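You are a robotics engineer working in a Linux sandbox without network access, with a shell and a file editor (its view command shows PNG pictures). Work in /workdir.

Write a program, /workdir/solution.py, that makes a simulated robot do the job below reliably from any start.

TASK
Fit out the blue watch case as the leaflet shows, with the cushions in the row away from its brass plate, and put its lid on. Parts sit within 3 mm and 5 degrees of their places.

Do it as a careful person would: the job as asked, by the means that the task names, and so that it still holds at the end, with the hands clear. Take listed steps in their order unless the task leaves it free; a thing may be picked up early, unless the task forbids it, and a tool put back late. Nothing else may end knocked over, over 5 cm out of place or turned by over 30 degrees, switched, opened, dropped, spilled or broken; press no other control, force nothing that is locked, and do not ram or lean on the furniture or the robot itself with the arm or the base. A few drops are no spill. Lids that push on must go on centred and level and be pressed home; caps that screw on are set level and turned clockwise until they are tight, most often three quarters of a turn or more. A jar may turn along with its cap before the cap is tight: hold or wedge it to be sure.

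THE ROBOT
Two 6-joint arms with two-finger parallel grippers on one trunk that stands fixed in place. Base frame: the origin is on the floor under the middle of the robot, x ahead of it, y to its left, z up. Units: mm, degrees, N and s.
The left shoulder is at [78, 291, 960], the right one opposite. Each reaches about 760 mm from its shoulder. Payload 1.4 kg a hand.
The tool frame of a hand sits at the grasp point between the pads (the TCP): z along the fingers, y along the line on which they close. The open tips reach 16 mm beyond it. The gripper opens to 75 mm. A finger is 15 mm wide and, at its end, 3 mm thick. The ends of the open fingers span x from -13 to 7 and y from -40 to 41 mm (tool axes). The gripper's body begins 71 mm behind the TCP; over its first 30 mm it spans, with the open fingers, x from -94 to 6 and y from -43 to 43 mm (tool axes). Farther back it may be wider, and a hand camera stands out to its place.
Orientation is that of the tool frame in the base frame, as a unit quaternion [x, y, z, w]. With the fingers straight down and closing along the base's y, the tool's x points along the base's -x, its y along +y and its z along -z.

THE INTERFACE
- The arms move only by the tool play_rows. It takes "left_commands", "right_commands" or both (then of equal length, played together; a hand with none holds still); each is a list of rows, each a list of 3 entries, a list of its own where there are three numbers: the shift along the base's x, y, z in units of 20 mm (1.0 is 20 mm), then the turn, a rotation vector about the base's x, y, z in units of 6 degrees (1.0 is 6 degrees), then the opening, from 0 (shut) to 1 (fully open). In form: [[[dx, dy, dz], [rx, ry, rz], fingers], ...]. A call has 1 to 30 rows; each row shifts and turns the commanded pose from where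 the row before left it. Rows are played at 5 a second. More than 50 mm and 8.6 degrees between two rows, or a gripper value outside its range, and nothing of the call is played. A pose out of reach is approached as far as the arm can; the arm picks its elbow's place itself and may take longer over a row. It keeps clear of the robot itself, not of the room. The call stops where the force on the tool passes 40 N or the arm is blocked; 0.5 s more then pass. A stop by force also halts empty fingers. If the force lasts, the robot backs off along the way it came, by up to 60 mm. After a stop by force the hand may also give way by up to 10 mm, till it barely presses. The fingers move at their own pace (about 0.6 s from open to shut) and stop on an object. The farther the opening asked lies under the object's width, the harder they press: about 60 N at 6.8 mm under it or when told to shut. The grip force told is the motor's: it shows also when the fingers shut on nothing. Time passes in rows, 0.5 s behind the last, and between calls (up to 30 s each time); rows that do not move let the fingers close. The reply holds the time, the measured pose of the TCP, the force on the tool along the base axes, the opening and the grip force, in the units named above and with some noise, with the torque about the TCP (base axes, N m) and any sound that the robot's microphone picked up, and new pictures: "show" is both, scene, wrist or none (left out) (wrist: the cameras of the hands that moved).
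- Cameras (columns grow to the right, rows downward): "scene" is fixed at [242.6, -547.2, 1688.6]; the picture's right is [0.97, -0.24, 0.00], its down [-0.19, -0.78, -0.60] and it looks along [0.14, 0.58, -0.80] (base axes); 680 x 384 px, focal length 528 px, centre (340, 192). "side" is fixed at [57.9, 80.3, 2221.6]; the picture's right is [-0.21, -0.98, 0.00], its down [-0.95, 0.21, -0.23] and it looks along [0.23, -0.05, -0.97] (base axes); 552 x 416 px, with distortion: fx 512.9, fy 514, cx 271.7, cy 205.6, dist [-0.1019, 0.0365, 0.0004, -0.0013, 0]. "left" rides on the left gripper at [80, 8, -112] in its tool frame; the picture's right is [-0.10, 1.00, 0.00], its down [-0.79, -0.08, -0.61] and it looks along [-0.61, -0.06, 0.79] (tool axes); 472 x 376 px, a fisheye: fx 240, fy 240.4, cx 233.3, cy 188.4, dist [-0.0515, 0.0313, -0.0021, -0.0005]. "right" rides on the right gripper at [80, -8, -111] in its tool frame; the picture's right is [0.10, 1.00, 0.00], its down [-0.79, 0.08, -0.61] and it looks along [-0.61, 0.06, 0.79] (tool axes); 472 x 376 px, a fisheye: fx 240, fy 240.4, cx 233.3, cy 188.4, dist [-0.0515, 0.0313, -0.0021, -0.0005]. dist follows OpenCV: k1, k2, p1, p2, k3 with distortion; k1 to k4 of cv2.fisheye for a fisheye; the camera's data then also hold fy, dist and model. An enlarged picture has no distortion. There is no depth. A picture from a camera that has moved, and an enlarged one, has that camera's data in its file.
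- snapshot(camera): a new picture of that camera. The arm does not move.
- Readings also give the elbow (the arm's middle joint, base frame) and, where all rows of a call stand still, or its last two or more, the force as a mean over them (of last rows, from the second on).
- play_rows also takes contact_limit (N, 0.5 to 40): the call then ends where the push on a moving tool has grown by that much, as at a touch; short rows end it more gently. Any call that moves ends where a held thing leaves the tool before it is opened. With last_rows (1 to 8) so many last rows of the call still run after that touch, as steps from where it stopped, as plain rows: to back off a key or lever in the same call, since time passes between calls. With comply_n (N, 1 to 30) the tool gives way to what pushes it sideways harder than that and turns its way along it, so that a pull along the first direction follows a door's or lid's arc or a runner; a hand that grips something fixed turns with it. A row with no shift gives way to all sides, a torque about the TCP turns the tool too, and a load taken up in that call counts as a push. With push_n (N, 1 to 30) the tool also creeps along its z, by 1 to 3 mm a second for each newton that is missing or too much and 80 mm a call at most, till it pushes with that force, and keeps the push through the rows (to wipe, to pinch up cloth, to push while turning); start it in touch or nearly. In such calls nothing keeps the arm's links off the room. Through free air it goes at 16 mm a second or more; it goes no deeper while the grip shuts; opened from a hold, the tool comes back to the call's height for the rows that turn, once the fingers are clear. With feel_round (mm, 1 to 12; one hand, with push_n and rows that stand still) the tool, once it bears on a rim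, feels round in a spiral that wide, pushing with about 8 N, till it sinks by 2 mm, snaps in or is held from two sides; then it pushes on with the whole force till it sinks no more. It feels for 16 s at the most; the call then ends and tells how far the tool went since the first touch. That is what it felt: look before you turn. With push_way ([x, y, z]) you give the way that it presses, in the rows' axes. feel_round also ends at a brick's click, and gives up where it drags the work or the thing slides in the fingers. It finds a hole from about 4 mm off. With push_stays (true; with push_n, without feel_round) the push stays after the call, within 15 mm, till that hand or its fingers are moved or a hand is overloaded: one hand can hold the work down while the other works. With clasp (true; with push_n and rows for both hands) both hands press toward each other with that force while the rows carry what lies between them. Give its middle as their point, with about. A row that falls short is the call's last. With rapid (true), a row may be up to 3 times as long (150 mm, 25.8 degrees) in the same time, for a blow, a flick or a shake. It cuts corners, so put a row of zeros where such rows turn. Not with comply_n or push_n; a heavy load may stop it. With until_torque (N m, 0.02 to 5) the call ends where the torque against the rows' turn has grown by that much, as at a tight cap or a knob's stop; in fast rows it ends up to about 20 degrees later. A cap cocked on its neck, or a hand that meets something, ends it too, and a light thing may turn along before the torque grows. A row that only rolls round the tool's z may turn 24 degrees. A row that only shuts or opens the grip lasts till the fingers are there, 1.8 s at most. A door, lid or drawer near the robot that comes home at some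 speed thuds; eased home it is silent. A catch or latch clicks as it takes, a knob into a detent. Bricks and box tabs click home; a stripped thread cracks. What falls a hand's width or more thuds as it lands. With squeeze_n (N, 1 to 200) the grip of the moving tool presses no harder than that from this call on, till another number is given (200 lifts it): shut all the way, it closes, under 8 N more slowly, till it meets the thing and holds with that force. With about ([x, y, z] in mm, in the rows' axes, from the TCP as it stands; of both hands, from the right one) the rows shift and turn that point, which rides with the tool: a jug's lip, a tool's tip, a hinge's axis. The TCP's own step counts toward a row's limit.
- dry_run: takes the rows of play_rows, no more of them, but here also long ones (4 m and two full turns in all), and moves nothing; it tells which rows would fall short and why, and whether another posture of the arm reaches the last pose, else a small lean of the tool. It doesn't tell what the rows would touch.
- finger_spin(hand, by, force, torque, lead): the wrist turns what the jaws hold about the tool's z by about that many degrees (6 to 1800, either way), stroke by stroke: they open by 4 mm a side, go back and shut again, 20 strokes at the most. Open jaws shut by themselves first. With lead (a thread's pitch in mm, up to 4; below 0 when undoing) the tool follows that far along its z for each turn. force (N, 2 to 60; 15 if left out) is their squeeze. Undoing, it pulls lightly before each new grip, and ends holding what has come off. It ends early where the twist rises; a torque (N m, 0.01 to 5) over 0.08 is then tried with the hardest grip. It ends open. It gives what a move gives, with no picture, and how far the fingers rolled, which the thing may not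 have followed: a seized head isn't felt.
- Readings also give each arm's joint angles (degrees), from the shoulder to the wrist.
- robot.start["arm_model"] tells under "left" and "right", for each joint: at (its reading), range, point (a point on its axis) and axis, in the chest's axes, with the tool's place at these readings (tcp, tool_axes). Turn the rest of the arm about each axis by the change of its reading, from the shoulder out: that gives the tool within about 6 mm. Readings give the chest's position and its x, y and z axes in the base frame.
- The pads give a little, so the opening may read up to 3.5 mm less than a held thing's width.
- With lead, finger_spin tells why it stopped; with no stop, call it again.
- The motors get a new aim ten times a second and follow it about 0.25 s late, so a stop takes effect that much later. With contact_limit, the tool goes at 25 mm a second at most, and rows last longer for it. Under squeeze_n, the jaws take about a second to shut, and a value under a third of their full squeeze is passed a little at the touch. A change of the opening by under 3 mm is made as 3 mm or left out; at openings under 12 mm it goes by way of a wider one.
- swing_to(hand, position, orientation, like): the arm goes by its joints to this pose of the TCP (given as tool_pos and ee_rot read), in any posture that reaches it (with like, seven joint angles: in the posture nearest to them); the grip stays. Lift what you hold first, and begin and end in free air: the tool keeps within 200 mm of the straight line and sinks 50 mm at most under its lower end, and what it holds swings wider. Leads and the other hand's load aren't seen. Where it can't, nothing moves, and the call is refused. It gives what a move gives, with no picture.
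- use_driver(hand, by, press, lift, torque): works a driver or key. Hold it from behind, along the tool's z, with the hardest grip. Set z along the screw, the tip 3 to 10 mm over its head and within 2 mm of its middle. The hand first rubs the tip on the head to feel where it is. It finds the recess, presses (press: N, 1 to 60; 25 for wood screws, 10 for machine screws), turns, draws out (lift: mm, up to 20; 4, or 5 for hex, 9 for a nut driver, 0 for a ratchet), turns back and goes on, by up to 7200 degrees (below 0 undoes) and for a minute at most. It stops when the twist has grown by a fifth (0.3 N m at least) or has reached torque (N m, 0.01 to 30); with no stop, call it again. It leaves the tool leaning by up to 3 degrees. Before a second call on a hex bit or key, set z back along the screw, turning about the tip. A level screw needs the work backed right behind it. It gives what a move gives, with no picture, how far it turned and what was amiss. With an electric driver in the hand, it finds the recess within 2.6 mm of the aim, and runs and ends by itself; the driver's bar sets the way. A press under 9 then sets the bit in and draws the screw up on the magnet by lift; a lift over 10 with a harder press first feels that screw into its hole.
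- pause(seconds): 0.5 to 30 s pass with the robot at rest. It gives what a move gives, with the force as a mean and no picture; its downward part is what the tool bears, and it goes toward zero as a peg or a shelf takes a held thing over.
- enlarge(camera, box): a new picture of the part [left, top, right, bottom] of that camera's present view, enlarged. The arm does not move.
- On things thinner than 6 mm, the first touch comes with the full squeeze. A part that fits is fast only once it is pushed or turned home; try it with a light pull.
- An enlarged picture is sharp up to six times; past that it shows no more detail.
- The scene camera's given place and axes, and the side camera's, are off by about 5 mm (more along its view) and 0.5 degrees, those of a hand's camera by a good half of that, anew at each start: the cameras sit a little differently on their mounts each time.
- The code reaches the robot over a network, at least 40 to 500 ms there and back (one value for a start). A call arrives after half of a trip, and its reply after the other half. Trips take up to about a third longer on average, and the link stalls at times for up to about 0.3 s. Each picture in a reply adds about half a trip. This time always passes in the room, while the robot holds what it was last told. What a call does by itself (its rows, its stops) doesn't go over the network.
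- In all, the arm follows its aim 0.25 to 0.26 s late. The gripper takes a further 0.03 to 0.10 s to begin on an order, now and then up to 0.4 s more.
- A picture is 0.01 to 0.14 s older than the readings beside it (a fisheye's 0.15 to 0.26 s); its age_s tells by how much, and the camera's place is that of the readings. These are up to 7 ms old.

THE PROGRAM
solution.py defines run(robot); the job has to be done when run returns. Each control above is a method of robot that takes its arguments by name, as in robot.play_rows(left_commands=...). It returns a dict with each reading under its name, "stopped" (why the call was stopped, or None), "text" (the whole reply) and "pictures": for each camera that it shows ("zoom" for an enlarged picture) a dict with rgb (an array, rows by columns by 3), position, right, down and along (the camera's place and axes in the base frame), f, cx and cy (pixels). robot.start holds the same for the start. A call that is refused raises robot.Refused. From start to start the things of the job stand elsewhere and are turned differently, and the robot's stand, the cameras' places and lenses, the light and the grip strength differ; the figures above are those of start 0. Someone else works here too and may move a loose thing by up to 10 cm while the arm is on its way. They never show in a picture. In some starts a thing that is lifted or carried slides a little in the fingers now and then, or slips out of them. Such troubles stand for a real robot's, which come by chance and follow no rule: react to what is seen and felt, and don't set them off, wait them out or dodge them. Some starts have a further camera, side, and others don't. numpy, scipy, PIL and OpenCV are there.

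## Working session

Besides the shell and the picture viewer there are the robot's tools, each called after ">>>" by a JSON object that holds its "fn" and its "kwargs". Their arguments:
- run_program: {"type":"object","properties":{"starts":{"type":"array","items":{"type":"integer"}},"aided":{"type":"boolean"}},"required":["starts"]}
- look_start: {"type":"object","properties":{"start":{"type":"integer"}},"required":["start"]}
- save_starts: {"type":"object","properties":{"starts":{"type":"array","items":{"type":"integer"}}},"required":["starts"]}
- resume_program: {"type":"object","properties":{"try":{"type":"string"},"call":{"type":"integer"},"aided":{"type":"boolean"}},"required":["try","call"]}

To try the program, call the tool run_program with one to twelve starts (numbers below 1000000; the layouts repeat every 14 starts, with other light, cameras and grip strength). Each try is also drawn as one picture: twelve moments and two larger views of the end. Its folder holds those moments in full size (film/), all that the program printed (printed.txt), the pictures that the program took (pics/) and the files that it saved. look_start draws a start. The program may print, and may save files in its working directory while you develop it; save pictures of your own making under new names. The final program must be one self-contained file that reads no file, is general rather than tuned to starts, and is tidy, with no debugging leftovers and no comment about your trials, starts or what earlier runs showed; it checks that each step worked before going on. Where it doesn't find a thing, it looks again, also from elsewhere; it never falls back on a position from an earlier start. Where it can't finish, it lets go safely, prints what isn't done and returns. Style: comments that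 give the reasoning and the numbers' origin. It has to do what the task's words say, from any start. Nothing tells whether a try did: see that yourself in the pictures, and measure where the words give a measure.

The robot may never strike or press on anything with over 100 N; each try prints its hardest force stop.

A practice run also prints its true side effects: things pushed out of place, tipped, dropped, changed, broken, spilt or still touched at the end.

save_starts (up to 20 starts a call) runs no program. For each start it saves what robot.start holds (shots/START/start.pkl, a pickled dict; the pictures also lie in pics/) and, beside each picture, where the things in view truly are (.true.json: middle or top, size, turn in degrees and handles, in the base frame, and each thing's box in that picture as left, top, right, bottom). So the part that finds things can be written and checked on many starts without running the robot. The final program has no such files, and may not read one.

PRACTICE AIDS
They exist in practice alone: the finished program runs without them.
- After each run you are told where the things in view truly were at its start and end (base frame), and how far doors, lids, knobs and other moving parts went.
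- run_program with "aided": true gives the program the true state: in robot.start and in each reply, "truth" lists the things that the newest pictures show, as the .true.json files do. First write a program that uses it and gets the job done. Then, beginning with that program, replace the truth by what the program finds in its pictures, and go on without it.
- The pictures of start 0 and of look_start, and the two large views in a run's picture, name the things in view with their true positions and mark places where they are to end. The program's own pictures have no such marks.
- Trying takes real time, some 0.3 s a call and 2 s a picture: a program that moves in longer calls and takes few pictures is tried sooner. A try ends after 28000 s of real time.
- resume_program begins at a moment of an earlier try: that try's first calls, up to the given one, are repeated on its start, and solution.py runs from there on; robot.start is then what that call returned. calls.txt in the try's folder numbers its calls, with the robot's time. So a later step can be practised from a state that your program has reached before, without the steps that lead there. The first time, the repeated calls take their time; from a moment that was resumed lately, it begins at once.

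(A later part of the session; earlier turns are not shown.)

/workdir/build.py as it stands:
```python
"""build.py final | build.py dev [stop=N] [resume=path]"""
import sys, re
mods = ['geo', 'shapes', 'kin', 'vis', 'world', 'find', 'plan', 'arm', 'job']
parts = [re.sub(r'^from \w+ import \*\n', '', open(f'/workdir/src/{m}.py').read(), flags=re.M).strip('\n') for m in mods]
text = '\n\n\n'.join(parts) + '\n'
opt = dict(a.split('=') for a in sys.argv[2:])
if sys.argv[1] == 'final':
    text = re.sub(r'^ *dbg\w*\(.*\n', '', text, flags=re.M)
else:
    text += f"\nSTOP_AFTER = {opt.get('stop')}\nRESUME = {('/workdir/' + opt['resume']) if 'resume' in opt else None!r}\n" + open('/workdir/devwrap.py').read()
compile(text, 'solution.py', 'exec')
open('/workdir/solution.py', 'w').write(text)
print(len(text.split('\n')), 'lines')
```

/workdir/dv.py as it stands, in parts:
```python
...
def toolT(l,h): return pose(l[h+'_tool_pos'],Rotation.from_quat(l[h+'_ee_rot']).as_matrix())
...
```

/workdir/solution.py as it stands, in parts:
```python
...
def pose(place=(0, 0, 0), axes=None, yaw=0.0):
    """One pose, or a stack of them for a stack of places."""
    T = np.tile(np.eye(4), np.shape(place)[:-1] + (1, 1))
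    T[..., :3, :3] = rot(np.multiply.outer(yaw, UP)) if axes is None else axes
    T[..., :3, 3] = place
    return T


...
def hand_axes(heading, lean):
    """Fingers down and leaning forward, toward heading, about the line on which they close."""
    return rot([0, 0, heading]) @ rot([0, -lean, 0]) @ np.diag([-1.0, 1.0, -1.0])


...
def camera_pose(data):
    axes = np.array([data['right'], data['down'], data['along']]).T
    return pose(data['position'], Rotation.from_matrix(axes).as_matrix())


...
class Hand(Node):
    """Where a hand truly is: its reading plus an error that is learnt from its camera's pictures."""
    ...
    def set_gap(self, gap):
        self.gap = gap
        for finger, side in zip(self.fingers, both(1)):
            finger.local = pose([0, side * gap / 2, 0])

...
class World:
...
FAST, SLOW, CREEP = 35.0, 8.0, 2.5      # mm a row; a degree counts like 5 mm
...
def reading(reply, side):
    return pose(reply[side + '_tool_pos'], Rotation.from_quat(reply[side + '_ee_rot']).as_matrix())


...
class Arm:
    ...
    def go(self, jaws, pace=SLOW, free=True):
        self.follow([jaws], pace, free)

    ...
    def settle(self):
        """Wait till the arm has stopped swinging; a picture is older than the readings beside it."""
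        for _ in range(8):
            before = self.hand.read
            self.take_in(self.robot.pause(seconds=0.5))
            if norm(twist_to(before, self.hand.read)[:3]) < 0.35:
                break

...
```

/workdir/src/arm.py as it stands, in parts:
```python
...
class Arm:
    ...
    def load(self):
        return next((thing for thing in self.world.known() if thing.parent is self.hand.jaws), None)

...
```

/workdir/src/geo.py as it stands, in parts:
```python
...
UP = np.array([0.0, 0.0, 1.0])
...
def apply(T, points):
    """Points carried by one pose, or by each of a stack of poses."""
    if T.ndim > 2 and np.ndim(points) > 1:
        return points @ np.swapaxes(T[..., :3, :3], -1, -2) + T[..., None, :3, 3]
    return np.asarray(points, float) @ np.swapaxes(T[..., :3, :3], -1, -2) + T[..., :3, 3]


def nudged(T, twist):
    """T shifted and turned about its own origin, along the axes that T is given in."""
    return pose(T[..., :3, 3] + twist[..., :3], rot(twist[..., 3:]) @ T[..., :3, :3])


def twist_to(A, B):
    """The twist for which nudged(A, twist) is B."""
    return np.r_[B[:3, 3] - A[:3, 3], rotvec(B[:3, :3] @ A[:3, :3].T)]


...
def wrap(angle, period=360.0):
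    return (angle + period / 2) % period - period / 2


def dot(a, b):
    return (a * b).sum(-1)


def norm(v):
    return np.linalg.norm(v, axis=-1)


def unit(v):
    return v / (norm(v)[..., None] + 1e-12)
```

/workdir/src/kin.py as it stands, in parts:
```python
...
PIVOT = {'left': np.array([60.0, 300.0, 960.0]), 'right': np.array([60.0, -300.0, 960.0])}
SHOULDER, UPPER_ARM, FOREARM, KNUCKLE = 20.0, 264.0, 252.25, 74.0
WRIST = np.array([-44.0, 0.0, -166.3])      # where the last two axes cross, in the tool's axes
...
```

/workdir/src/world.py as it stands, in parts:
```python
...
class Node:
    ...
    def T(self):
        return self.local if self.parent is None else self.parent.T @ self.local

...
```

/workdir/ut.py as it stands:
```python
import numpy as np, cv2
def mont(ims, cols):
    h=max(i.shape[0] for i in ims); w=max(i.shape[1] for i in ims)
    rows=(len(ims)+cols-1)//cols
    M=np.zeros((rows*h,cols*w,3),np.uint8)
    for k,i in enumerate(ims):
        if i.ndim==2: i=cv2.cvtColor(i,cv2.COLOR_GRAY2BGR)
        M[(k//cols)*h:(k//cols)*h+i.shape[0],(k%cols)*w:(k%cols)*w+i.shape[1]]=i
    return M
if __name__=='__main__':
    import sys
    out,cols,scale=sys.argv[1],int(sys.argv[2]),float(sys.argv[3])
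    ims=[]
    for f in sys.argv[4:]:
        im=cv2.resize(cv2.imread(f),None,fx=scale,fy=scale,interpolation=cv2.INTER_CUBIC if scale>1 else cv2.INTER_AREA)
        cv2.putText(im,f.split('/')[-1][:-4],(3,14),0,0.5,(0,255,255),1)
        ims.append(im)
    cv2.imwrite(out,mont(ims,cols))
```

```bash
cd /workdir; cat runs/010_start5/dbg.txt; head -22 runs/010_start0/dbg.txt; head -12 runs/010_start4/dbg.txt; grep -v seen runs/010_start9/dbg.txt | grep -v blind
```

```text
  12   28.5 checkpoint 
  12   28.5 === MOVE case left lean 10 seat None cost -12.2 from [585.4 107.4 740. ] to [579.1 168.7 740. ] wall 45
  17   40.9 grip error [-0.5 -0.6 -0.1 -0.3 -0.2 -0.2]
  21   45.1 gap 9.9 8.5 in hand [ 1.4  1.  -2.4 -0.2  0.6 -0.1]
  22   48.4 put down at [-1.2 -4.4 -0.6  0.  -0.1 -1.1]
  26   53.0 checkpoint 
  26   53.0 === MOVE long divider left lean 28 seat 0 cost 1.27 from [473.2 108.6 747.8] to [0. 0. 6.] wall 86
  29   59.4 confirm roll 0.0 0.0 (0.0, 0.0)
  29   59.4 lost roll [ 400.9 -250.2  740.1]
  31   64.1 grip error [ 0.5 -1.  -0.9 -0.1 -0.2 -0.2]
  34   66.7 gap 3.0 4 in hand [ 1.8 -0.  -1.2 -0.1  0.3 -0. ]
  37   70.9 hover [ 4.4 -8.4 52.8 -1.  -1.  -0.7]
  38   73.3   blind [ 0.5  3.6 45.2  0.7  0.1 -0. ]
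  41   75.7   seen [-0.9  3.3 45.1  0.5  0.2  0.1]
  42   77.8   blind [-1.8 -0.3 29.8 -0.1  0.3  0.1]
  45   80.2   seen [-1.9  0.1 30.3 -0.1  0.1  0.3]
  46   82.5   in 4 [-1.7  0.8 29.5  0.   0.4  0.2]
  47   86.1   down 0.0 [-0.8  1.1  3.7  0.1  0.3  0.2]
  49   87.4   seen [-0.3  0.3  4.7  0.3  0.1  0. ]
  53   92.5   seated [-0.3  0.4 -0.3  0.4 -0.2  0. ] (0.83, 95.84)
  53   92.5 checkpoint 
  53   92.5 === MOVE short divider left lean 20 seat 1 cost 0.79 from [438.8 111.6 748.4] to [-60.   0.   6.] wall 145
  58  101.4 grip error [ 0.1 -0.5  0.9  0.1 -0.2  0. ]
  61  104.0 gap 3.0 4 in hand [ 0.1 -0.   1.   0.2 -0.1  0.3]
  65  112.0 hover [ 1.7 -3.8 55.9 -0.5 -0.2 -0.8]
  66  114.2   blind [ 0.1  0.7 43.5  0.1  0.  -0.2]
  68  115.5   seen [ 0.3  1.2 43.5  0.4 -0.1 -0. ]
  69  117.5   blind [-1.1  0.  33.5  0.   0.1  0.2]
  71  118.7   seen [-0.9  0.4 34.4  0.3  0.1  0.2]
  72  121.4   in 4 [-0.7  1.  26.8 -0.1 -0.   0.1]
  73  124.9   down 0.0 [-0.1  0.2  1.1 -0.2 -0.2  0.1]
  75  126.1   seen [ 0.   0.1  1.8 -0.2  0.1  0.1]
  79  131.1   seated [-0.1 -0.1  0.4 -0.1  0.5  0.1] (0.73, 72.3)
  79  131.1 checkpoint 
  79  131.1 === MOVE short divider left lean 28 seat 2 cost 0.95 from [406.2 114.8 748.4] to [0. 0. 6.] wall 209
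  84  142.5 grip error [-1.9 -0.4 -1.1  0.1  0.1 -0.3]
  87  145.0 gap 3.0 4 in hand [ 0.6 -0.1 -1.1  0.   0.2  0.1]
  90  151.6 hover [-0.5  0.3 56.3  0.2 -0.1 -0.5]
  91  154.0   blind [-0.5  0.2 42.6  0.   0.  -0.2]
  94  156.3   seen [-0.9  0.  42.5  0.1  0.1 -0.2]
  95  158.4   blind [ 0.2  0.  35.2  0.1 -0.   0.4]
  97  159.6   seen [-0.6  0.2 35.7 -0.  -0.   0.4]
  98  162.3   in 4 [-0.1  1.8 28.5  0.2 -0.1  0.3]
  99  165.9   down 0.0 [ 0.3  3.7  0.1  0.7 -0.3  0.4]
 101  167.1   seen [-0.5 -0.1  0.8  0.7 -0.1 -0.1]
 105  172.2   seated [-0.3 -0.2 -0.3  0.1 -0.2 -0.2] (0.82, 56.02)
 105  172.2 checkpoint 
 105  172.2 === MOVE short divider left lean 28 seat 3 cost 1.13 from [370.6 118.3 748. ] to [60.  0.  6.] wall 275
 110  183.6 grip error [ 0.7 -1.4  0.6 -0.2 -0.3 -0.2]
 113  186.1 gap 3.0 4 in hand [ 1.8  0.2  0.3  0.   0.4 -0.5]
 116  192.8 hover [-3.7  0.5 58.1 -0.7  0.2 -0.2]
 117  195.4   blind [ 0.2  0.7 42.8 -0.1  0.1  0.1]
 119  196.6   seen [ 0.2  1.1 42.8 -0.2  0.3 -0.2]
 120  198.8   blind [-0.9 -1.5 30.7 -0.1  0.2 -0.2]
 122  200.0   seen [-0.5 -1.9 30.2  0.3  0.4 -0.2]
 123  202.3   in 4 [-0.3 -1.5 26.1  0.4  0.1  0.1]
 124  205.9   down 0.0 [-0.1  0.3  2.2  0.5 -0.1  0.2]
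 126  207.1   seen [ 0.3 -0.2  2.4  0.7  0.1  0.4]
 130  212.2   seated [ 0.2 -0.2  0.5  0.3  0.1  0. ] (0.87, 37.84)
 130  212.2 checkpoint 
 130  212.2 END wall 337
   8   17.1 confirm coffer 0.29 58.13 (0.5, 76.12)
   8   17.1 lost coffer [ 295.5 -141.4  740. ]
  29   57.8 checkpoint 
  29   57.8 === MOVE long divider left lean 20 seat 0 cost 0.38 from [390.1 131.2 748.3] to [0. 0. 6.] wall 88
  34   70.5 grip error [ 0.3  0.3  1.2 -0.1 -0.  -0.1]
  37   73.0 gap 3.1 4 in hand [ 1.   0.1  0.9 -0.   0.4  0.2]
  41   78.6 hover [ 3.2 -0.4 53.3  0.  -1.5 -0.3]
  42   80.6   blind [-0.2  0.1 43.1 -0.2 -0.1  0.2]
  45   83.0   seen [-1.3  0.  41.9 -0.1 -0.2  0.3]
  46   85.0   blind [ 0.   2.5 33.2  0.1  0.   0.3]
  48   86.2   seen [-0.6  2.4 33.   0.1 -0.2  0.4]
  49   88.7   in 4 [ 0.7  3.3 31.5  0.7 -0.5  0.1]
  50   92.3   down 0.0 [ 4.4  5.5 16.4  1.3 -1.6  0.1]
  52   93.5   seen [ 4.5  5.4 16.6  1.4 -4.  -0.2]
  57   99.6   seated [ 0.   0.7 -0.  -0.7 -0.  -0.7] (0.73, 171.23)
  57   99.6 checkpoint 
  57   99.6 === MOVE short divider left lean 20 seat 1 cost 0.55 from [358.1 141.5 748.5] to [-60.   0.   6.] wall 154
  62  108.9 grip error [-1.  -0.2 -1.6  0.1  0.4 -0.1]
  65  111.3 gap 3.1 4 in hand [ 0.6  0.3 -2.3 -0.3 -0.1  0.4]
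  68  118.0 hover [ 4.9 -0.6 54.2  0.2 -0.5 -0.6]
  69  120.2   blind [-0.9 -0.2 43.2 -0.3 -0.1  0.1]
  71  121.4   seen [-0.4 -0.8 43.4 -0.5 -0.   0.1]
  16   29.0 checkpoint 
  16   29.0 === MOVE long divider left lean 10 seat 0 cost 0.26 from [373.7 223.  748.2] to [0. 0. 6.] wall 49
  23   50.0 grip error [ 0.5 -0.9 15.2  0.3 -0.2  0.1]
  26   52.5 gap 0.0 4 in hand [ 3.4 -5.6 14.3  3.9 -0.7 -0.1]
  26   52.5 Traceback (most recent call last):
  File "solution.py", line 1443, in run
    job.run()
    ~~~~~~~^^
  File "solution.py", line 1366, in run
    self.take(arm, move)
    ~~~~~~~~~^^^^^^^^^^^
  File "solution.py", line 1278, in take
  12   27.0 checkpoint 
  12   27.0 === MOVE case left lean 20 seat None cost -11.36 from [569.   15.1 740. ] to [508.2   4.5 740. ] wall 42
  17   39.1 grip error [ 1.6 -0.4  1.1 -0.3 -0.3 -0.1]
  20   42.1 gap 9.8 8.5 in hand [ 2.7  0.9 -2.7 -0.1  0.4 -0.4]
  21   45.4 put down at [10.   5.6  0.9 -0.5 -0.5  1.3]
  26   50.6 checkpoint 
  26   50.6 === MOVE long divider right lean 28 seat 0 cost 0.79 from [426.6  49.6 747.8] to [0. 0. 6.] wall 79
  32   69.3 grip error [-0.1  1.7  2.   0.1 -0.3  0.1]
  35   71.7 gap 3.1 4 in hand [ 0.6 -0.  -1.   0.1 -0.   0.2]
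  38   75.7 hover [-4.5 -2.7 59.4  0.5  0.  -0.1]
  46   85.2   in 4 [-2.1  1.9 30.2  0.3  0.4 -0.1]
  47   88.6   down 0.0 [-2.9  2.6 28.3  0.8  0.7 -0.3]
  53   94.3   seated [ 0.3  0.6 -0.1  0.7  0.2 -0.3] (0.74, 95.43)
  53   94.3 checkpoint 
  53   94.3 === MOVE short divider left lean 28 seat 1 cost 0.95 from [393.1  57.8 748.5] to [-60.   0.   6.] wall 146
  59  110.8 grip error [-0.3 -0.9 -0.4 -0.2  0.1 -0.2]
  62  113.1 gap 3.1 4 in hand [ 2.2 -0.1 -1.8  0.1  0.1  0.2]
  65  119.4 hover [ 1.2  0.6 56.1 -0.2 -0.2 -0.8]
  72  127.8   in 4 [ 0.4  2.3 29.1  0.7 -0.2  0.3]
  73  131.3   down 0.0 [ 2.6  9.5 20.4  2.5 -0.4  0.2]
  80  138.1   seated [ 1.2 -0.1  2.5  0.3  0.8 -0.4] (0.65, 79.21)
  80  138.1 checkpoint 
  80  138.1 === MOVE short divider left lean 28 seat 2 cost 1.02 from [361.6  65.9 748.4] to [0. 0. 6.] wall 215
  85  148.8 grip error [-0.7 -1.1  0.6 -0.2  0.  -0.3]
  88  151.2 gap 3.1 4 in hand [ 1.1 -0.1 -0.2 -0.   0.1  0. ]
  91  157.4 hover [ 1.2 -3.5 54.2 -0.2  0.2 -0.7]
  98  165.9   in 4 [ 0.5  1.4 26.2  0.5 -0.3 -0. ]
  99  169.3   down 0.0 [ 1.6  7.4 19.4  2.2 -0.6  0.1]
 105  175.0   seated [ 1.4 -0.2  2.5  0.4  0.6 -0.6] (0.81, 75.9)
 105  175.0 checkpoint 
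 105  175.0 === MOVE short divider right lean 28 seat 3 cost 0.95 from [328.1  74.5 748.2] to [60.  0.  6.] wall 275
 111  190.8 grip error [-0.5 -0.1 -0.7  0.2 -0.3  0.2]
 114  193.2 gap 3.1 4 in hand [-2.5  0.2 -1.1  0.1  0.1  0.2]
 117  199.0 hover [-5.3  2.  59.7 -0.4  1.6  0.4]
 124  208.0   in 4 [-1.   0.5 25.6  0.2 -0.1  0. ]
 125  211.4   down 0.0 [-0.8  0.7 -0.4  0.2 -0.3 -0.1]
 132  218.4   seated [ 0.1 -0.2 -0.1 -0.1 -0.6 -0.1] (0.84, 60.45)
 132  218.4 checkpoint 
 132  218.4 END wall 345
```

```bash
cd /workdir; python3 - <<'E'
import pickle
C=pickle.load(open('runs/010_start4/calls.pkl','rb'))
for n,name,kw,r in C[16:24]:
    print(n,name,len(kw.get('left_commands',[])),r['text'][:420].replace('\n',' | '))
E
python3 ut.py v/m1.png 2 0.8 runs/010_start0/o00{48,52,57,71}.jpg
```

```text
17 play_rows 0 t: 36.7 | left_tool_pos: [203.8, 269.9, 1021.6] | left_ee_rot: [0.001, 1.0, 0.003, 0.004] | left_ft_force: [0.5, -0.2, -0.2] | left_torque: [0.01, -0.01, -0.01] | left_finger_gap: 74.9 | left_gripper_force: 0.0 | left_joint angles: [9.4, -17.4, 0.0, 109.6, 87.3, 90.3, 9.3] | left_elbow: [2.0, 309.8, 1212.0] | right_tool_pos: [266.4, -446.3, 972.4] | right_ee_rot: [0.253, 0.967, -0.001, 0.002] | right_ft_force: [1.1, -0.5, 0.3] | right_torqu
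18 play_rows 23 t: 38.3 | left_tool_pos: [199.5, 270.1, 1020.8] | left_ee_rot: [0.001, 1.0, 0.003, 0.006] | left_ft_force: [0.2, -0.3, 0.7] | left_torque: [-0.02, 0.0, -0.02] | left_finger_gap: 20.1 | left_gripper_force: 0.1 | left_joint angles: [9.6, -18.5, 0.0, 110.5, 87.3, 90.4, 9.5] | left_elbow: [-2.9, 311.1, 1210.0] | left hand out of reach, approached as far as the arm can: row 1 (row 1: joint 4 at its end (1 is at the shoulder); short by 8.0 
19 pause 0 t: 39.5 | left_tool_pos: [199.5, 270.1, 1020.8] | left_ee_rot: [0.001, 1.0, 0.003, 0.006] | left_ft_force: [0.5, 0.4, 0.6] | left_mean force: [0.14, -0.06, -0.16] | left_torque: [0.0, -0.01, -0.03] | left_finger_gap: 20.1 | left_gripper_force: 0.0 | left_joint angles: [9.6, -18.5, 0.0, 110.5, 87.3, 90.4, 9.5] | left_elbow: [-2.9, 311.1, 1210.0] | right_tool_pos: [265.9, -446.4, 972.3] | right_ee_rot: [0.254, 0.967, 0.0, 0.002] | right_ft_fo
20 snapshot 0 taken
21 play_rows 30 t: 46.7 | left_tool_pos: [351.4, 248.1, 798.5] | left_ee_rot: [0.713, 0.699, -0.046, 0.028] | left_ft_force: [-1.3, -0.5, 0.1] | left_torque: [0.03, -0.02, 0.03] | left_finger_gap: 20.1 | left_gripper_force: 0.0 | left_joint angles: [14.8, 20.8, 0.0, 123.6, 35.6, 83.8, -76.4] | left_elbow: [170.0, 271.0, 1206.8] | right_tool_pos: [265.9, -446.4, 972.3] | right_ee_rot: [0.254, 0.967, 0.0, 0.002] | right_ft_force: [0.0, -0.8, 0.5] | right_tor
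22 play_rows 3 t: 48.0 | left_tool_pos: [357.2, 247.0, 791.0] | left_ee_rot: [0.732, 0.679, -0.049, 0.03] | left_ft_force: [0.4, 0.6, -0.4] | left_torque: [0.02, 0.0, -0.01] | left_finger_gap: 20.1 | left_gripper_force: 0.0 | left_joint angles: [14.7, 22.6, 0.0, 123.0, 34.4, 83.5, -79.7] | left_elbow: [178.1, 269.1, 1204.0] | right_tool_pos: [265.8, -446.2, 972.4] | right_ee_rot: [0.254, 0.967, 0.0, 0.002] | right_ft_force: [-0.5, 0.2, -0.8] | right_torqu
23 play_rows 6 t: 50.0 | left_tool_pos: [361.8, 246.8, 789.1] | left_ee_rot: [0.734, 0.676, -0.048, 0.036] | left_ft_force: [-3.4, 0.2, 14.4] | left_torque: [0.03, -0.13, 0.01] | left_finger_gap: 19.8 | left_gripper_force: 0.0 | left_joint angles: [14.3, 23.2, 0.0, 122.7, 33.7, 83.2, -80.4] | left_elbow: [179.9, 269.0, 1203.0] | right_tool_pos: [265.8, -446.2, 972.4] | right_ee_rot: [0.254, 0.967, 0.0, 0.002] | right_ft_force: [0.7, -0.1, -0.4] | right_to
24 play_rows 2 t: 51.3 | left_tool_pos: [370.9, 245.8, 789.8] | left_ee_rot: [0.736, 0.673, -0.038, 0.051] | left_ft_force: [-1.9, -0.9, 8.5] | left_mean force: [-1.59, -0.39, 10.39] | left_torque: [0.04, 0.05, 0.0] | left_finger_gap: 0.0 | left_gripper_force: 40.7 | left_joint angles: [14.1, 23.1, 0.0, 122.6, 31.8, 83.1, -80.9] | left_elbow: [180.1, 270.0, 1203.1] | right_tool_pos: [265.8, -446.2, 972.4] | right_ee_rot: [0.254, 0.967, 0.0, 0.002] | right
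```

View /workdir/v/m1.png

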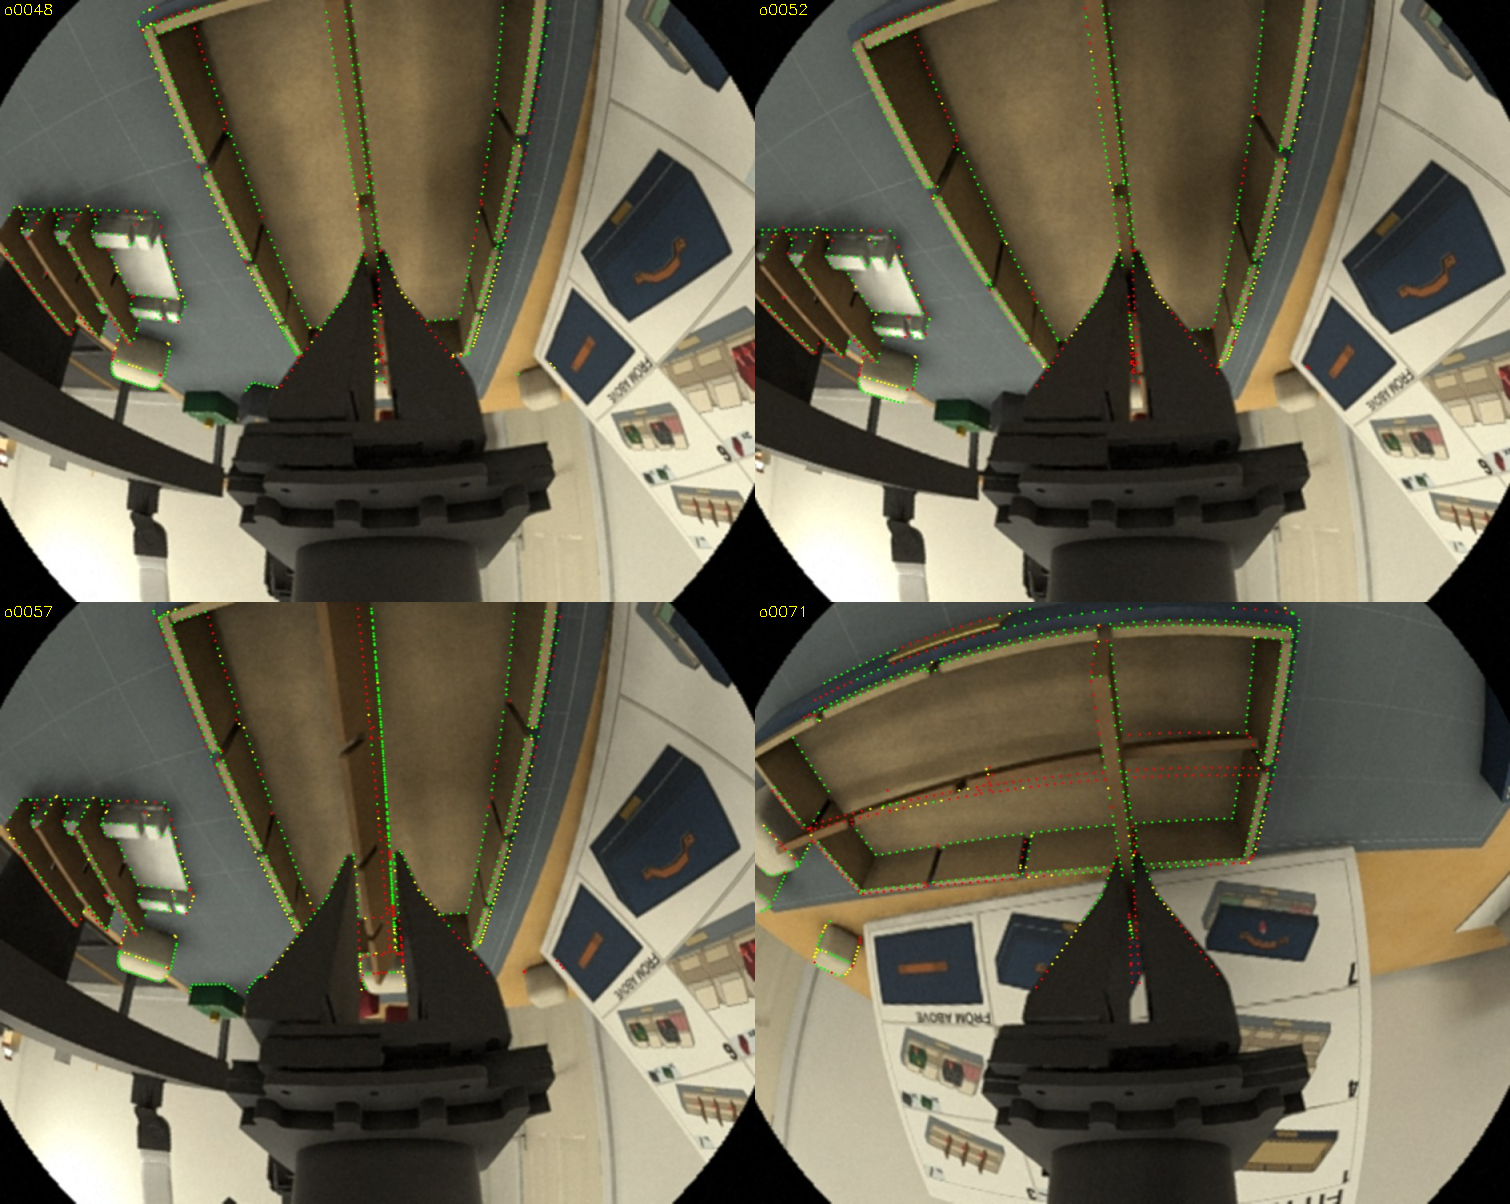

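```bash
cd /workdir; python3 - <<'E'
import pickle
C=pickle.load(open('runs/010_start4/calls.pkl','rb'))
for n,name,kw,r in C:
    t=r['text']
    if 'reach' in t: print(n,name,list(kw),len(kw.get('left_commands',[])),r['left_tool_pos'],t[t.index('hand out of')-6:][:600],'STOPPED',r['stopped'])
print(C[17][3].keys())
E
cat > t16.py <<'E'
from dv import *
def ik(side,T):
    wrist, z = apply(T, WRIST), T[..., :3, 2]
    out = unit((wrist - PIVOT[side]) * [1, 1, 0]); across = np.cross(UP, out)
    link = unit(z - across * dot(z, across)); knuckle, shoulder = wrist - KNUCKLE * link, PIVOT[side] + SHOULDER * out
    span = knuckle - shoulder
    bend = np.arccos(np.clip((dot(span, span) - UPPER_ARM ** 2 - FOREARM ** 2) / (2 * UPPER_ARM * FOREARM), -1, 1))
    lift = (np.arctan2(dot(span, out), span[..., 2]) - np.arctan2(FOREARM * np.sin(bend), UPPER_ARM + FOREARM * np.cos(bend)))
    swivel = np.cross(across, link); el=np.degrees(bend)+13.76
    pitch = wrap(np.degrees(np.arctan2(dot(link, out), link[..., 2]) - lift) - el)
    roll = np.degrees(np.arctan2(dot(np.cross(swivel, T[..., :3, 0]), z), dot(swivel, T[..., :3, 0])))
    return np.array([np.degrees(np.arctan2(out[1],out[0])),np.degrees(lift),el,pitch,np.degrees(np.arcsin(dot(z,across))),roll])
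if __name__=='__main__':
  run,side=sys.argv[1],sys.argv[2]; s=int(run.split('start')[1])
  C=pickle.load(open(f'runs/{run}/calls.pkl','rb')); st=pickle.load(open(f'shots/{s}/start.pkl','rb'))
  cmd=toolT(st,side); last=cmd
  for n,name,kw,r in C:
    if side+'_commands' in kw:
        prev=cmd
        for a,b,g in kw[side+'_commands']: cmd=nudged(cmd,np.r_[np.array(a)*20,np.array(b)*6])
        R=toolT(r,side)
        if int(sys.argv[3])<=n<=int(sys.argv[4]): print(n,'dq',(ik(side,cmd)-ik(side,prev)).round(1),'lag',(ik(side,cmd)-ik(side,R)).round(2),'xyz',twist_to(R,cmd)[:3].round(1),'F',r[side+'_ft_force'])
        last=R
    elif name=='pause' and int(sys.argv[3])<=n<=int(sys.argv[4]):
        R=toolT(r,side); d=norm(twist_to(last,R)[:3]); last=R
        if d>0.3: print('    pause moved',round(d,1))
E
python3 t16.py 010_start5 left 12 130
```

```text
2 play_rows ['left_commands'] 12 [224.7, 267.2, 1025.9] 
left hand out of reach, approached as far as the arm can: row 4 (row 4: joint 4 at its end (1 is at the shoulder); short by 21.0 mm and 0.0 degrees)
right_tool_pos: [268.5, -448.9, 980.6]
right_ee_rot: [0.255, 0.967, -0.001, -0.001]
right_ft_force: [0.2, 0.3, -0.5]
right_torque: [0.01, 0.03, -0.03]
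right_finger_gap: 74.9
right_gripper_force: 0.1
right_joint angles: [-34.6, 6.1, 0.0, 98.0, 75.9, 90.2, -5.1]
right_elbow: [98.8, -326.9, 1223.1]
left joints allow a turn about the tool's z of: [50.0, -20.0]
chest position: [0.0, 0.3, 960.1]
chest axes: [[1.0, 0.0, 0.0], [0.0, 1.0, 0.0], [0.0, 0.0, STOPPED None
5 play_rows ['left_commands'] 15 [214.4, 268.8, 1024.0] 
left hand out of reach, approached as far as the arm can: row 2 (row 2: joint 4 at its end (1 is at the shoulder); short by 23.0 mm and 0.0 degrees)
right_tool_pos: [268.6, -449.1, 980.7]
right_ee_rot: [0.255, 0.967, -0.002, 0.0]
right_ft_force: [-0.3, 0.5, 0.4]
right_torque: [0.01, 0.0, -0.03]
right_finger_gap: 74.9
right_gripper_force: 0.1
right_joint angles: [-34.6, 6.1, 0.0, 98.0, 75.9, 90.2, -5.1]
right_elbow: [100.0, -327.0, 1223.1]
left joints allow a turn about the tool's z of: [40.0, -20.0]
chest position: [0.0, 0.3, 960.1]
chest axes: [[1.0, 0.0, 0.0], [0.0, 1.0, 0.0], [0.0, 0.0, 1. STOPPED None
10 play_rows ['left_commands'] 18 [209.5, 269.2, 1022.8] 
left hand out of reach, approached as far as the arm can: row 1 (row 1: joint 4 at its end (1 is at the shoulder); short by 6.0 mm and 0.0 degrees)
right_tool_pos: [266.5, -447.2, 973.8]
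right_ee_rot: [0.252, 0.968, -0.001, 0.0]
right_ft_force: [-0.6, 0.4, -0.6]
right_torque: [0.04, 0.01, -0.05]
right_finger_gap: 74.9
right_gripper_force: 0.0
right_joint angles: [-34.5, 5.5, 0.0, 100.2, 74.3, 90.1, -5.3]
right_elbow: [97.0, -325.9, 1223.0]
left joints allow a turn about the tool's z of: [40.0, -20.0]
chest position: [0.0, 0.3, 960.1]
chest axes: [[1.0, 0.0, 0.0], [0.0, 1.0, 0.0], [0.0, 0.0, 1 STOPPED None
13 play_rows ['left_commands'] 15 [204.3, 270.0, 1021.7] 
left hand out of reach, approached as far as the arm can: row 1 (row 1: joint 4 at its end (1 is at the shoulder); short by 6.0 mm and 0.0 degrees)
right_tool_pos: [266.6, -447.3, 973.9]
right_ee_rot: [0.252, 0.968, -0.001, 0.0]
right_ft_force: [-0.1, 0.5, -0.6]
right_torque: [0.02, 0.03, 0.0]
right_finger_gap: 74.9
right_gripper_force: 0.0
right_joint angles: [-34.5, 5.5, 0.0, 100.2, 74.3, 90.1, -5.3]
right_elbow: [97.0, -325.9, 1223.0]
left joints allow a turn about the tool's z of: [40.0, -20.0]
chest position: [0.0, 0.3, 960.1]
chest axes: [[1.0, 0.0, 0.0], [0.0, 1.0, 0.0], [0.0, 0.0, 1.0 STOPPED None
18 play_rows ['left_commands'] 23 [199.5, 270.1, 1020.8] 
left hand out of reach, approached as far as the arm can: row 1 (row 1: joint 4 at its end (1 is at the shoulder); short by 8.0 mm and 0.0 degrees)
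right_tool_pos: [265.9, -446.4, 972.3]
right_ee_rot: [0.254, 0.967, 0.0, 0.002]
right_ft_force: [-0.2, -0.8, 0.1]
right_torque: [-0.04, 0.01, -0.02]
right_finger_gap: 74.9
right_gripper_force: 0.1
right_joint angles: [-34.5, 5.1, 0.0, 100.9, 73.8, 89.9, -5.2]
right_elbow: [95.9, -324.9, 1223.1]
left joints allow a turn about the tool's z of: [40.0, -20.0]
chest position: [0.0, 0.3, 960.1]
chest axes: [[1.0, 0.0, 0.0], [0.0, 1.0, 0.0], [0.0, 0.0, 1 STOPPED None
dict_keys(['stopped', 'text', 't', 'left_tool_pos', 'left_ee_rot', 'left_ft_force', 'left_torque', 'left_finger_gap', 'left_gripper_force', 'left_joint angles', 'left_elbow', 'left hand out of reach, approached as far as the arm can', 'right_tool_pos', 'right_ee_rot', 'right_ft_force', 'right_torque', 'right_finger_gap', 'right_gripper_force', 'right_joint angles', 'right_elbow', "left joints allow a turn about the tool's z of", 'chest position', 'chest axes'])
13 dq [-15.7  26.   -6.5 -11.3 -10.5  72.6] lag [-0.14  0.41 -0.1  -0.06 -0.23  0.2 ] xyz [-0.7 -1.7 -3.1] F [0.2, -0.1, -0.2]
16 dq [-0.1 -0.3  7.6 -7.9 -0.4  0.3] lag [-0.1  -0.5   0.83 -0.88 -0.36  0.16] xyz [ 0.1 -2.1  0.6] F [1.1, -0.9, -0.2]
17 dq [ 0.1  0.4  2.1 -3.2 -0.4 -0.1] lag [-0.07 -0.08  0.01 -0.19 -0.17  0.03] xyz [ 0.6 -1.4  0.7] F [0.9, 0.5, 0.5]
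18 dq [0. 0. 0. 0. 0. 0.] lag [-0.14 -0.17 -0.4   0.15 -0.1  -0.05] xyz [ 1.5 -2.2  3.2] F [-2.0, 1.2, 0.1]
    pause moved 0.9
22 dq [ 5.6 -5.2 10.  -5.3  0.3 -4.1] lag [ 0.54 -0.1  -0.57  0.27  0.17 -0.58] xyz [3.3 4.1 3.2] F [1.7, -2.4, -0.3]
23 dq [0. 0. 0. 0. 0. 0.] lag [ 0.14 -0.07 -0.6   0.26  0.17 -0.24] xyz [2.8 0.9 3.1] F [0.1, 0.0, -0.5]
24 dq [ 0.  -3.9 -3.7  7.6 -0.   0. ] lag [-0.01 -0.29 -0.79  0.76  0.24 -0.38] xyz [1.6 0.1 5.7] F [0.6, -0.9, -0.8]
27 dq [ -2.1  -8.1  13.6  -7.3 -17.7  11.7] lag [-0.2  -0.05  0.05 -0.1  -0.15  0.15] xyz [-0.4 -2.   0.3] F [-0.3, -0.6, 0.0]
30 dq [-0.5  3.4  2.6 -5.8 -0.3  0.7] lag [-0.25  0.76 -0.3   0.08  0.01  0.18] xyz [-1.2 -1.7 -4.5] F [0.3, -0.9, 0.3]
31 dq [-0.   2.5  0.5 -2.4 -0.1 -0.1] lag [-0.17  0.67 -0.41  0.46  0.08  0.08] xyz [-1.8 -0.6 -3.7] F [0.9, -0.3, 0.1]
32 dq [0. 0. 0. 0. 0. 0.] lag [ 0.    0.55 -0.19  0.19 -0.04  0.02] xyz [-1.3  0.3 -3.5] F [-0.2, 0.8, 0.6]
35 dq [  8.8  13.1 -37.5  21.4   0.8  -6.3] lag [ 0.11  0.57 -1.22  0.    0.13 -0.28] xyz [4.4 0.6 0.9] F [-1.7, 0.1, -0.9]
38 dq [ 0.2  1.4 -0.4 -1.8  1.3 -0.2] lag [ 0.13  0.58 -0.44 -0.16  0.16 -0.31] xyz [ 1.5  1.4 -3. ] F [1.9, 0.0, 0.0]
    pause moved 1.1
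42 dq [-0.1  0.2  2.1 -2.  -0.3 -0. ] lag [-0.03  0.24 -0.73  0.08  0.17 -0.23] xyz [ 2.4 -0.3  1.3] F [-3.1, 0.3, 0.2]
    pause moved 0.5
46 dq [-0.2  0.3  0.4 -0.8 -0.1  0.1] lag [-0.11  0.52 -0.32 -0.59 -0.08 -0.02] xyz [ 2.3 -1.7 -2.6] F [0.1, 0.0, 0.1]
47 dq [-0.   2.   2.4 -4.4 -0.  -0. ] lag [-0.03  0.61 -0.21 -0.65 -0.04  0.09] xyz [ 1.9 -0.7 -4. ] F [-0.6, -0.2, 0.3]
50 dq [0. 0. 0. 0. 0. 0.] lag [-0.05  0.6  -1.08  0.22 -0.04  0.07] xyz [ 2.8 -1.  -0.2] F [-0.2, -0.5, -0.8]
51 dq [ 0.  -2.9 -4.8  7.7 -0.   0. ] lag [-0.08 -0.21 -0.94  0.88 -0.03  0.04] xyz [ 1.1 -1.   6.1] F [-0.5, 1.2, 0.8]
54 dq [-18.5 -23.7  39.7 -14.7   8.   -2.9] lag [-0.06 -0.48  0.16 -0.62  0.35 -0.11] xyz [ 2.6 -0.7  3. ] F [0.4, -0.3, 0.0]
57 dq [-0.2  2.5  3.3 -6.6  0.  -0.3] lag [-0.16  0.28  0.27 -0.48  0.36 -0.26] xyz [-0.7  0.1 -3.1] F [0.1, -0.6, 0.4]
58 dq [-0.1  2.5  1.3 -2.8 -0.2 -0.2] lag [-0.05  0.42  0.23 -0.44  0.14 -0.18] xyz [-1.   0.5 -3.9] F [-0.4, -0.1, 1.1]
59 dq [0. 0. 0. 0. 0. 0.] lag [-0.11  0.48 -0.04 -0.11  0.17 -0.05] xyz [-0.9  0.1 -3.4] F [-1.0, 0.3, 0.2]
62 dq [ 19.3  15.9 -41.7  15.7  24.2 -83.3] lag [ 0.19  0.66 -0.53  0.14  0.2  -0.32] xyz [ 0.8  2.  -3.4] F [3.1, 0.3, -0.4]
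    pause moved 0.8
66 dq [ 0.2  1.   1.3 -2.7  0.5 -0.5] lag [ 0.25  0.61 -0.25 -0.02  0.14 -0.35] xyz [ 0.3  2.5 -4.2] F [-0.1, 0.1, 0.0]
69 dq [ 0.   0.8  0.6 -1.  -0.1 -0. ] lag [ 0.17  0.58 -0.35  0.1   0.05 -0.22] xyz [ 0.2  1.6 -3.5] F [-3.1, 0.4, 0.4]
    pause moved 0.3
72 dq [-0.   0.8  0.4 -1.  -0.3  0.1] lag [ 0.08  0.3   0.38 -0.33  0.11 -0.19] xyz [-1.1  1.1 -4.5] F [-0.6, 0.0, 0.3]
73 dq [-0.   2.1  2.3 -4.4  0.   0. ] lag [ 0.11  0.57  0.2  -0.5   0.23 -0.11] xyz [-0.5  1.8 -5.8] F [0.3, 0.5, 1.8]
76 dq [0. 0. 0. 0. 0. 0.] lag [ 0.15  0.65 -0.76  0.34  0.07  0.12] xyz [ 0.8  1.6 -2.3] F [-0.8, -0.4, -0.1]
77 dq [ 0.  -3.1 -4.5  7.6 -0.   0. ] lag [ 0.09 -0.5  -0.41  0.3   0.05  0.1 ] xyz [2.1 0.8 6.5] F [0.3, 0.6, -0.9]
80 dq [-17.1 -30.3  50.8 -13.4 -32.6  84.6] lag [-0.12 -0.04  0.5  -0.77 -0.25  0.07] xyz [-0.7 -1.5 -1.3] F [0.4, -0.3, -0.3]
83 dq [-0.6  3.5  4.1 -7.6  0.   0.2] lag [-0.03  0.51  0.29 -0.45 -0.06  0.14] xyz [-1.5  0.3 -4.3] F [0.3, 0.1, 1.2]
84 dq [ 0.1  2.5  0.8 -2.7  0.  -0.2] lag [ 0.15  0.55 -0.1  -0.22 -0.09  0.06] xyz [ 0.4  0.7 -3.1] F [-0.8, -0.2, 0.4]
85 dq [0. 0. 0. 0. 0. 0.] lag [ 0.11  0.54 -0.14  0.04  0.02 -0.  ] xyz [-0.3  1.1 -3.1] F [0.6, -0.1, -0.1]
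88 dq [ 10.5  20.  -48.6  13.6  37.4 -89.9] lag [ 0.22  0.55 -0.25 -0.   -0.01 -0.2 ] xyz [ 0.6  1.9 -3.8] F [0.0, 0.8, 0.4]
91 dq [-0.1  1.2  0.9 -1.8  0.2 -0.5] lag [ 0.14  0.63 -0.31  0.07  0.1  -0.51] xyz [ 0.2  1.3 -4.2] F [0.1, -0.6, -0.1]
    pause moved 1.0
95 dq [-0.   0.8  0.4 -1.1 -0.  -0.3] lag [ 0.18  0.69 -0.26 -0.1  -0.08 -0.11] xyz [ 0.4  1.4 -4.9] F [-1.0, 1.5, -0.1]
98 dq [-0.1  0.7  0.9 -1.7 -0.1  0.3] lag [ 0.09  0.75  0.17 -0.38 -0.09  0.06] xyz [-1.1  1.  -7.6] F [-0.2, 0.5, -0.4]
99 dq [ 0.   2.4  1.8 -4.2  0.   0. ] lag [ 0.08  0.76 -0.26  0.52 -0.27  0.11] xyz [-2.9  0.9 -6.7] F [-0.8, -0.3, 1.0]
102 dq [0. 0. 0. 0. 0. 0.] lag [ 0.08  0.66 -0.06  0.14 -0.3   0.13] xyz [-2.2  0.7 -6.3] F [-1.3, 1.2, 0.5]
103 dq [ 0.  -3.7 -3.5  7.2 -0.   0. ] lag [ 0.01 -0.57 -0.28  0.31 -0.26  0.04] xyz [ 1.3 -1.1  6.5] F [1.0, 0.1, -0.2]
106 dq [ -3.9 -35.7  55.5  -2.3 -39.1  97.2] lag [-0.1   0.15  0.36 -0.55 -0.28  0.29] xyz [-0.8 -1.2 -1.9] F [0.2, -0.4, -0.2]
109 dq [-0.4  4.3  4.2 -8.3  0.6  0.6] lag [-0.23  0.02  0.2  -0.29  0.12 -0.09] xyz [-0.8 -0.9 -0.8] F [-0.5, -1.2, 0.4]
110 dq [-0.1  2.1  1.1 -3.2  0.1 -0.4] lag [-0.07  0.1   0.21 -0.06  0.17 -0.17] xyz [-1.6  0.6 -1.5] F [0.2, 0.6, 1.0]
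111 dq [0. 0. 0. 0. 0. 0.] lag [-0.07  0.06  0.3  -0.28  0.25 -0.29] xyz [-1.2  0.7 -1.5] F [-0.7, -0.8, 0.0]
114 dq [  -4.4   25.4  -57.7   16.3   42.4 -104.9] lag [-0.13  0.47  0.17 -0.4   0.34 -0.18] xyz [-0.3 -0.3 -4.7] F [0.0, 0.5, 0.3]
    pause moved 0.3
117 dq [-0.5  0.8  2.6 -3.9  0.5 -0.5] lag [-0.11  0.17  1.04 -1.12  0.26 -0.13] xyz [-1.2  0.2 -5.8] F [0.3, 0.6, 0.4]
120 dq [-0.   0.2  1.9 -2.2 -0.  -0.2] lag [-0.08 -0.07  0.76 -0.93  0.24 -0.3 ] xyz [-0.1 -0.2 -2.2] F [0.4, -0.2, 0.4]
123 dq [ 0.3  0.8 -0.7 -0.1 -0.5 -0.1] lag [ 0.15  0.46 -0.43 -0.06 -0.19 -0.09] xyz [ 1.6  0.2 -1.8] F [-0.9, 0.4, 0.1]
124 dq [ 0.   2.5  1.8 -4.3  0.   0. ] lag [ 0.01  0.57  0.06 -0.47 -0.09 -0.1 ] xyz [-0.2 -0.2 -4.9] F [0.0, -0.8, 0.7]
127 dq [0. 0. 0. 0. 0. 0.] lag [ 0.05  0.38 -0.01 -0.48 -0.11 -0.04] xyz [ 0.8 -0.3 -2.8] F [-1.4, 1.0, 0.2]
128 dq [ 0.  -3.8 -3.5  7.3 -0.   0. ] lag [ 0.03 -0.39 -0.54  0.49 -0.16 -0.15] xyz [ 1.5 -1.   6. ] F [0.2, -0.3, -0.9]
```

```bash
cd /workdir; cat > exp1.py <<'E'

import pickle
def run(robot):
    hands=[Hand(s,reading(robot.start,s),camera_pose(robot.start['pictures'][s])) for s in PIVOT]
    for h in hands: h.set_gap(75)
    W=World(hands,[]); arm=Arm(robot,W,hands[0]); L=[]
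    P=pose([500,130,870],hand_axes(-10,20))
    arm.go(pose([400,200,950],hand_axes(-10,10)),FAST); arm.go(P,FAST); arm.settle()
    def rows(tag,steps,**kw):
        r=robot.play_rows(left_commands=[[list(np.array(s[:3])/20),list(np.array((list(s)+[0,0,0])[3:6])/6),1.0] for s in steps],**kw)
        L.append((tag,np.sum([(list(s)+[0,0,0])[:6] for s in steps],0),reading(r,'left'),r['left_joint angles'],r['left_ft_force'],r['t'],r['chest position']))
    def pause(tag):
        r=robot.pause(seconds=0.5); L.append((tag,np.zeros(6),reading(r,'left'),r['left_joint angles'],r['left_ft_force'],r['t'],r['chest position']))
    Z=[0,0,0]
    rows('0',[Z])
    for i in range(30): rows('z1',[[0,0,-1]])
    for k in range(2):
      for n in (1,4,12):
        rows('up',[[0,0,15]]*2+[Z]*2)
        for i in range(3): rows(f'z10/{n}',[[0,0,-10/n]]*n+[Z]); pause('p')
    for i in range(12): rows('x1',[[1,0,0]])
    for i in range(12): rows('x-1',[[-1,0,0]])
    for i in range(8): rows('y1',[[0,1,0]])
    for i in range(8): rows('y-1',[[0,-1,0]])
    pickle.dump(L,open('log.pkl','wb'))
E
python3 build.py final; cat exp1.py >> solution.py
```

```text
1360 lines
```

>>> {"fn": "run_program", "kwargs": {"starts": [5,0]}}

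```text
start 5: the program ran to its end; ended at 141 s after 117 calls; force stops 0; side effects: none; picture: runs/011_start5/film.png
truly, at the start (base frame, mm): watch case middle [593.0, 111.0, 758.0], turned -90.0 degrees; long divider middle [483.0, 108.0, 762.0], turned -96.0 degrees; short divider middle [451.0, 112.0, 762.0], turned -96.0 degrees; short divider middle [419.0, 115.0, 762.0], turned -96.0 degrees; short divider middle [387.0, 118.0, 762.0], turned -96.0 degrees; watch cushion middle [546.0, -63.0, 761.0], turned -9.0 degrees; watch cushion middle [463.0, -127.0, 761.0], turned -143.0 degrees; watch cushion middle [675.0, -96.0, 761.0], turned 152.0 degrees; watch cushion middle [673.0, -191.0, 761.0], turned 176.0 degrees; ring roll middle [410.0, -247.0, 760.0], turned -41.0 degrees; ring roll middle [535.0, -138.0, 760.0], turned -13.0 degrees; ring roll middle [651.0, -269.0, 760.0], turned -65.0 degrees; cufflink pad middle [413.0, -40.0, 760.0], turned -153.0 degrees; stud coffer middle [491.0, -230.0, 761.0], turned 148.0 degrees; case lid middle [541.0, 408.0, 767.0], turned 29.0 degrees; divider holder middle [435.0, 113.0, 749.0], turned -96.0 degrees
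truly, at the end (base frame, mm): watch case middle [593.0, 111.0, 758.0], turned -90.0 degrees; long divider middle [483.0, 108.0, 762.0], turned -96.0 degrees; short divider middle [451.0, 112.0, 762.0], turned -96.0 degrees; short divider middle [419.0, 115.0, 762.0], turned -96.0 degrees; short divider middle [387.0, 118.0, 762.0], turned -96.0 degrees; watch cushion middle [546.0, -63.0, 761.0], turned -9.0 degrees; watch cushion middle [463.0, -127.0, 761.0], turned -143.0 degrees; watch cushion middle [675.0, -96.0, 761.0], turned 152.0 degrees; watch cushion middle [673.0, -191.0, 761.0], turned 176.0 degrees; ring roll middle [410.0, -247.0, 760.0], turned -41.0 degrees; ring roll middle [535.0, -138.0, 760.0], turned -13.0 degrees; ring roll middle [651.0, -269.0, 760.0], turned -65.0 degrees; cufflink pad middle [413.0, -40.0, 760.0], turned -153.0 degrees; stud coffer middle [491.0, -230.0, 761.0], turned 148.0 degrees; case lid middle [541.0, 408.0, 767.0], turned 29.0 degrees; divider holder middle [435.0, 113.0, 749.0], turned -96.0 degrees

start 0: the program ran to its end; ended at 137 s after 116 calls; force stops 0; side effects: none; picture: runs/011_start0/film.png
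truly, at the start (base frame, mm): watch case middle [537.0, 152.0, 758.0], turned -92.0 degrees; long divider middle [389.0, 127.0, 762.0], turned -108.0 degrees; short divider middle [359.0, 137.0, 762.0], turned -108.0 degrees; short divider middle [328.0, 147.0, 762.0], turned -108.0 degrees; short divider middle [298.0, 158.0, 762.0], turned -108.0 degrees; watch cushion middle [699.0, -119.0, 761.0], turned 28.0 degrees; watch cushion middle [298.0, 22.0, 761.0], turned 45.0 degrees; watch cushion middle [530.0, -23.0, 761.0], turned -89.0 degrees; watch cushion middle [568.0, -117.0, 761.0], turned -81.0 degrees; ring roll middle [479.0, -125.0, 760.0], turned -59.0 degrees; ring roll middle [365.0, -213.0, 760.0], turned 131.0 degrees; ring roll middle [532.0, -224.0, 760.0], turned 67.0 degrees; cufflink pad middle [379.0, -123.0, 760.0], turned -129.0 degrees; stud coffer middle [292.0, -139.0, 761.0], turned -87.0 degrees; case lid middle [423.0, 452.0, 767.0], turned -151.0 degrees; divider holder middle [344.0, 142.0, 749.0], turned -108.0 degrees
truly, at the end (base frame, mm): watch case middle [537.0, 152.0, 758.0], turned -92.0 degrees; long divider middle [389.0, 127.0, 762.0], turned -108.0 degrees; short divider middle [359.0, 137.0, 762.0], turned -108.0 degrees; short divider middle [328.0, 147.0, 762.0], turned -108.0 degrees; short divider middle [298.0, 158.0, 762.0], turned -108.0 degrees; watch cushion middle [699.0, -119.0, 761.0], turned 28.0 degrees; watch cushion middle [298.0, 22.0, 761.0], turned 45.0 degrees; watch cushion middle [530.0, -23.0, 761.0], turned -89.0 degrees; watch cushion middle [568.0, -117.0, 761.0], turned -81.0 degrees; ring roll middle [479.0, -125.0, 760.0], turned -59.0 degrees; ring roll middle [365.0, -213.0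, 760.0], turned 131.0 degrees; ring roll middle [532.0, -224.0, 760.0], turned 67.0 degrees; cufflink pad middle [379.0, -123.0, 760.0], turned -129.0 degrees; stud coffer middle [292.0, -139.0, 761.0], turned -87.0 degrees; case lid middle [423.0, 452.0, 767.0], turned -151.0 degrees; divider holder middle [344.0, 142.0, 749.0], turned -108.0 degrees
```

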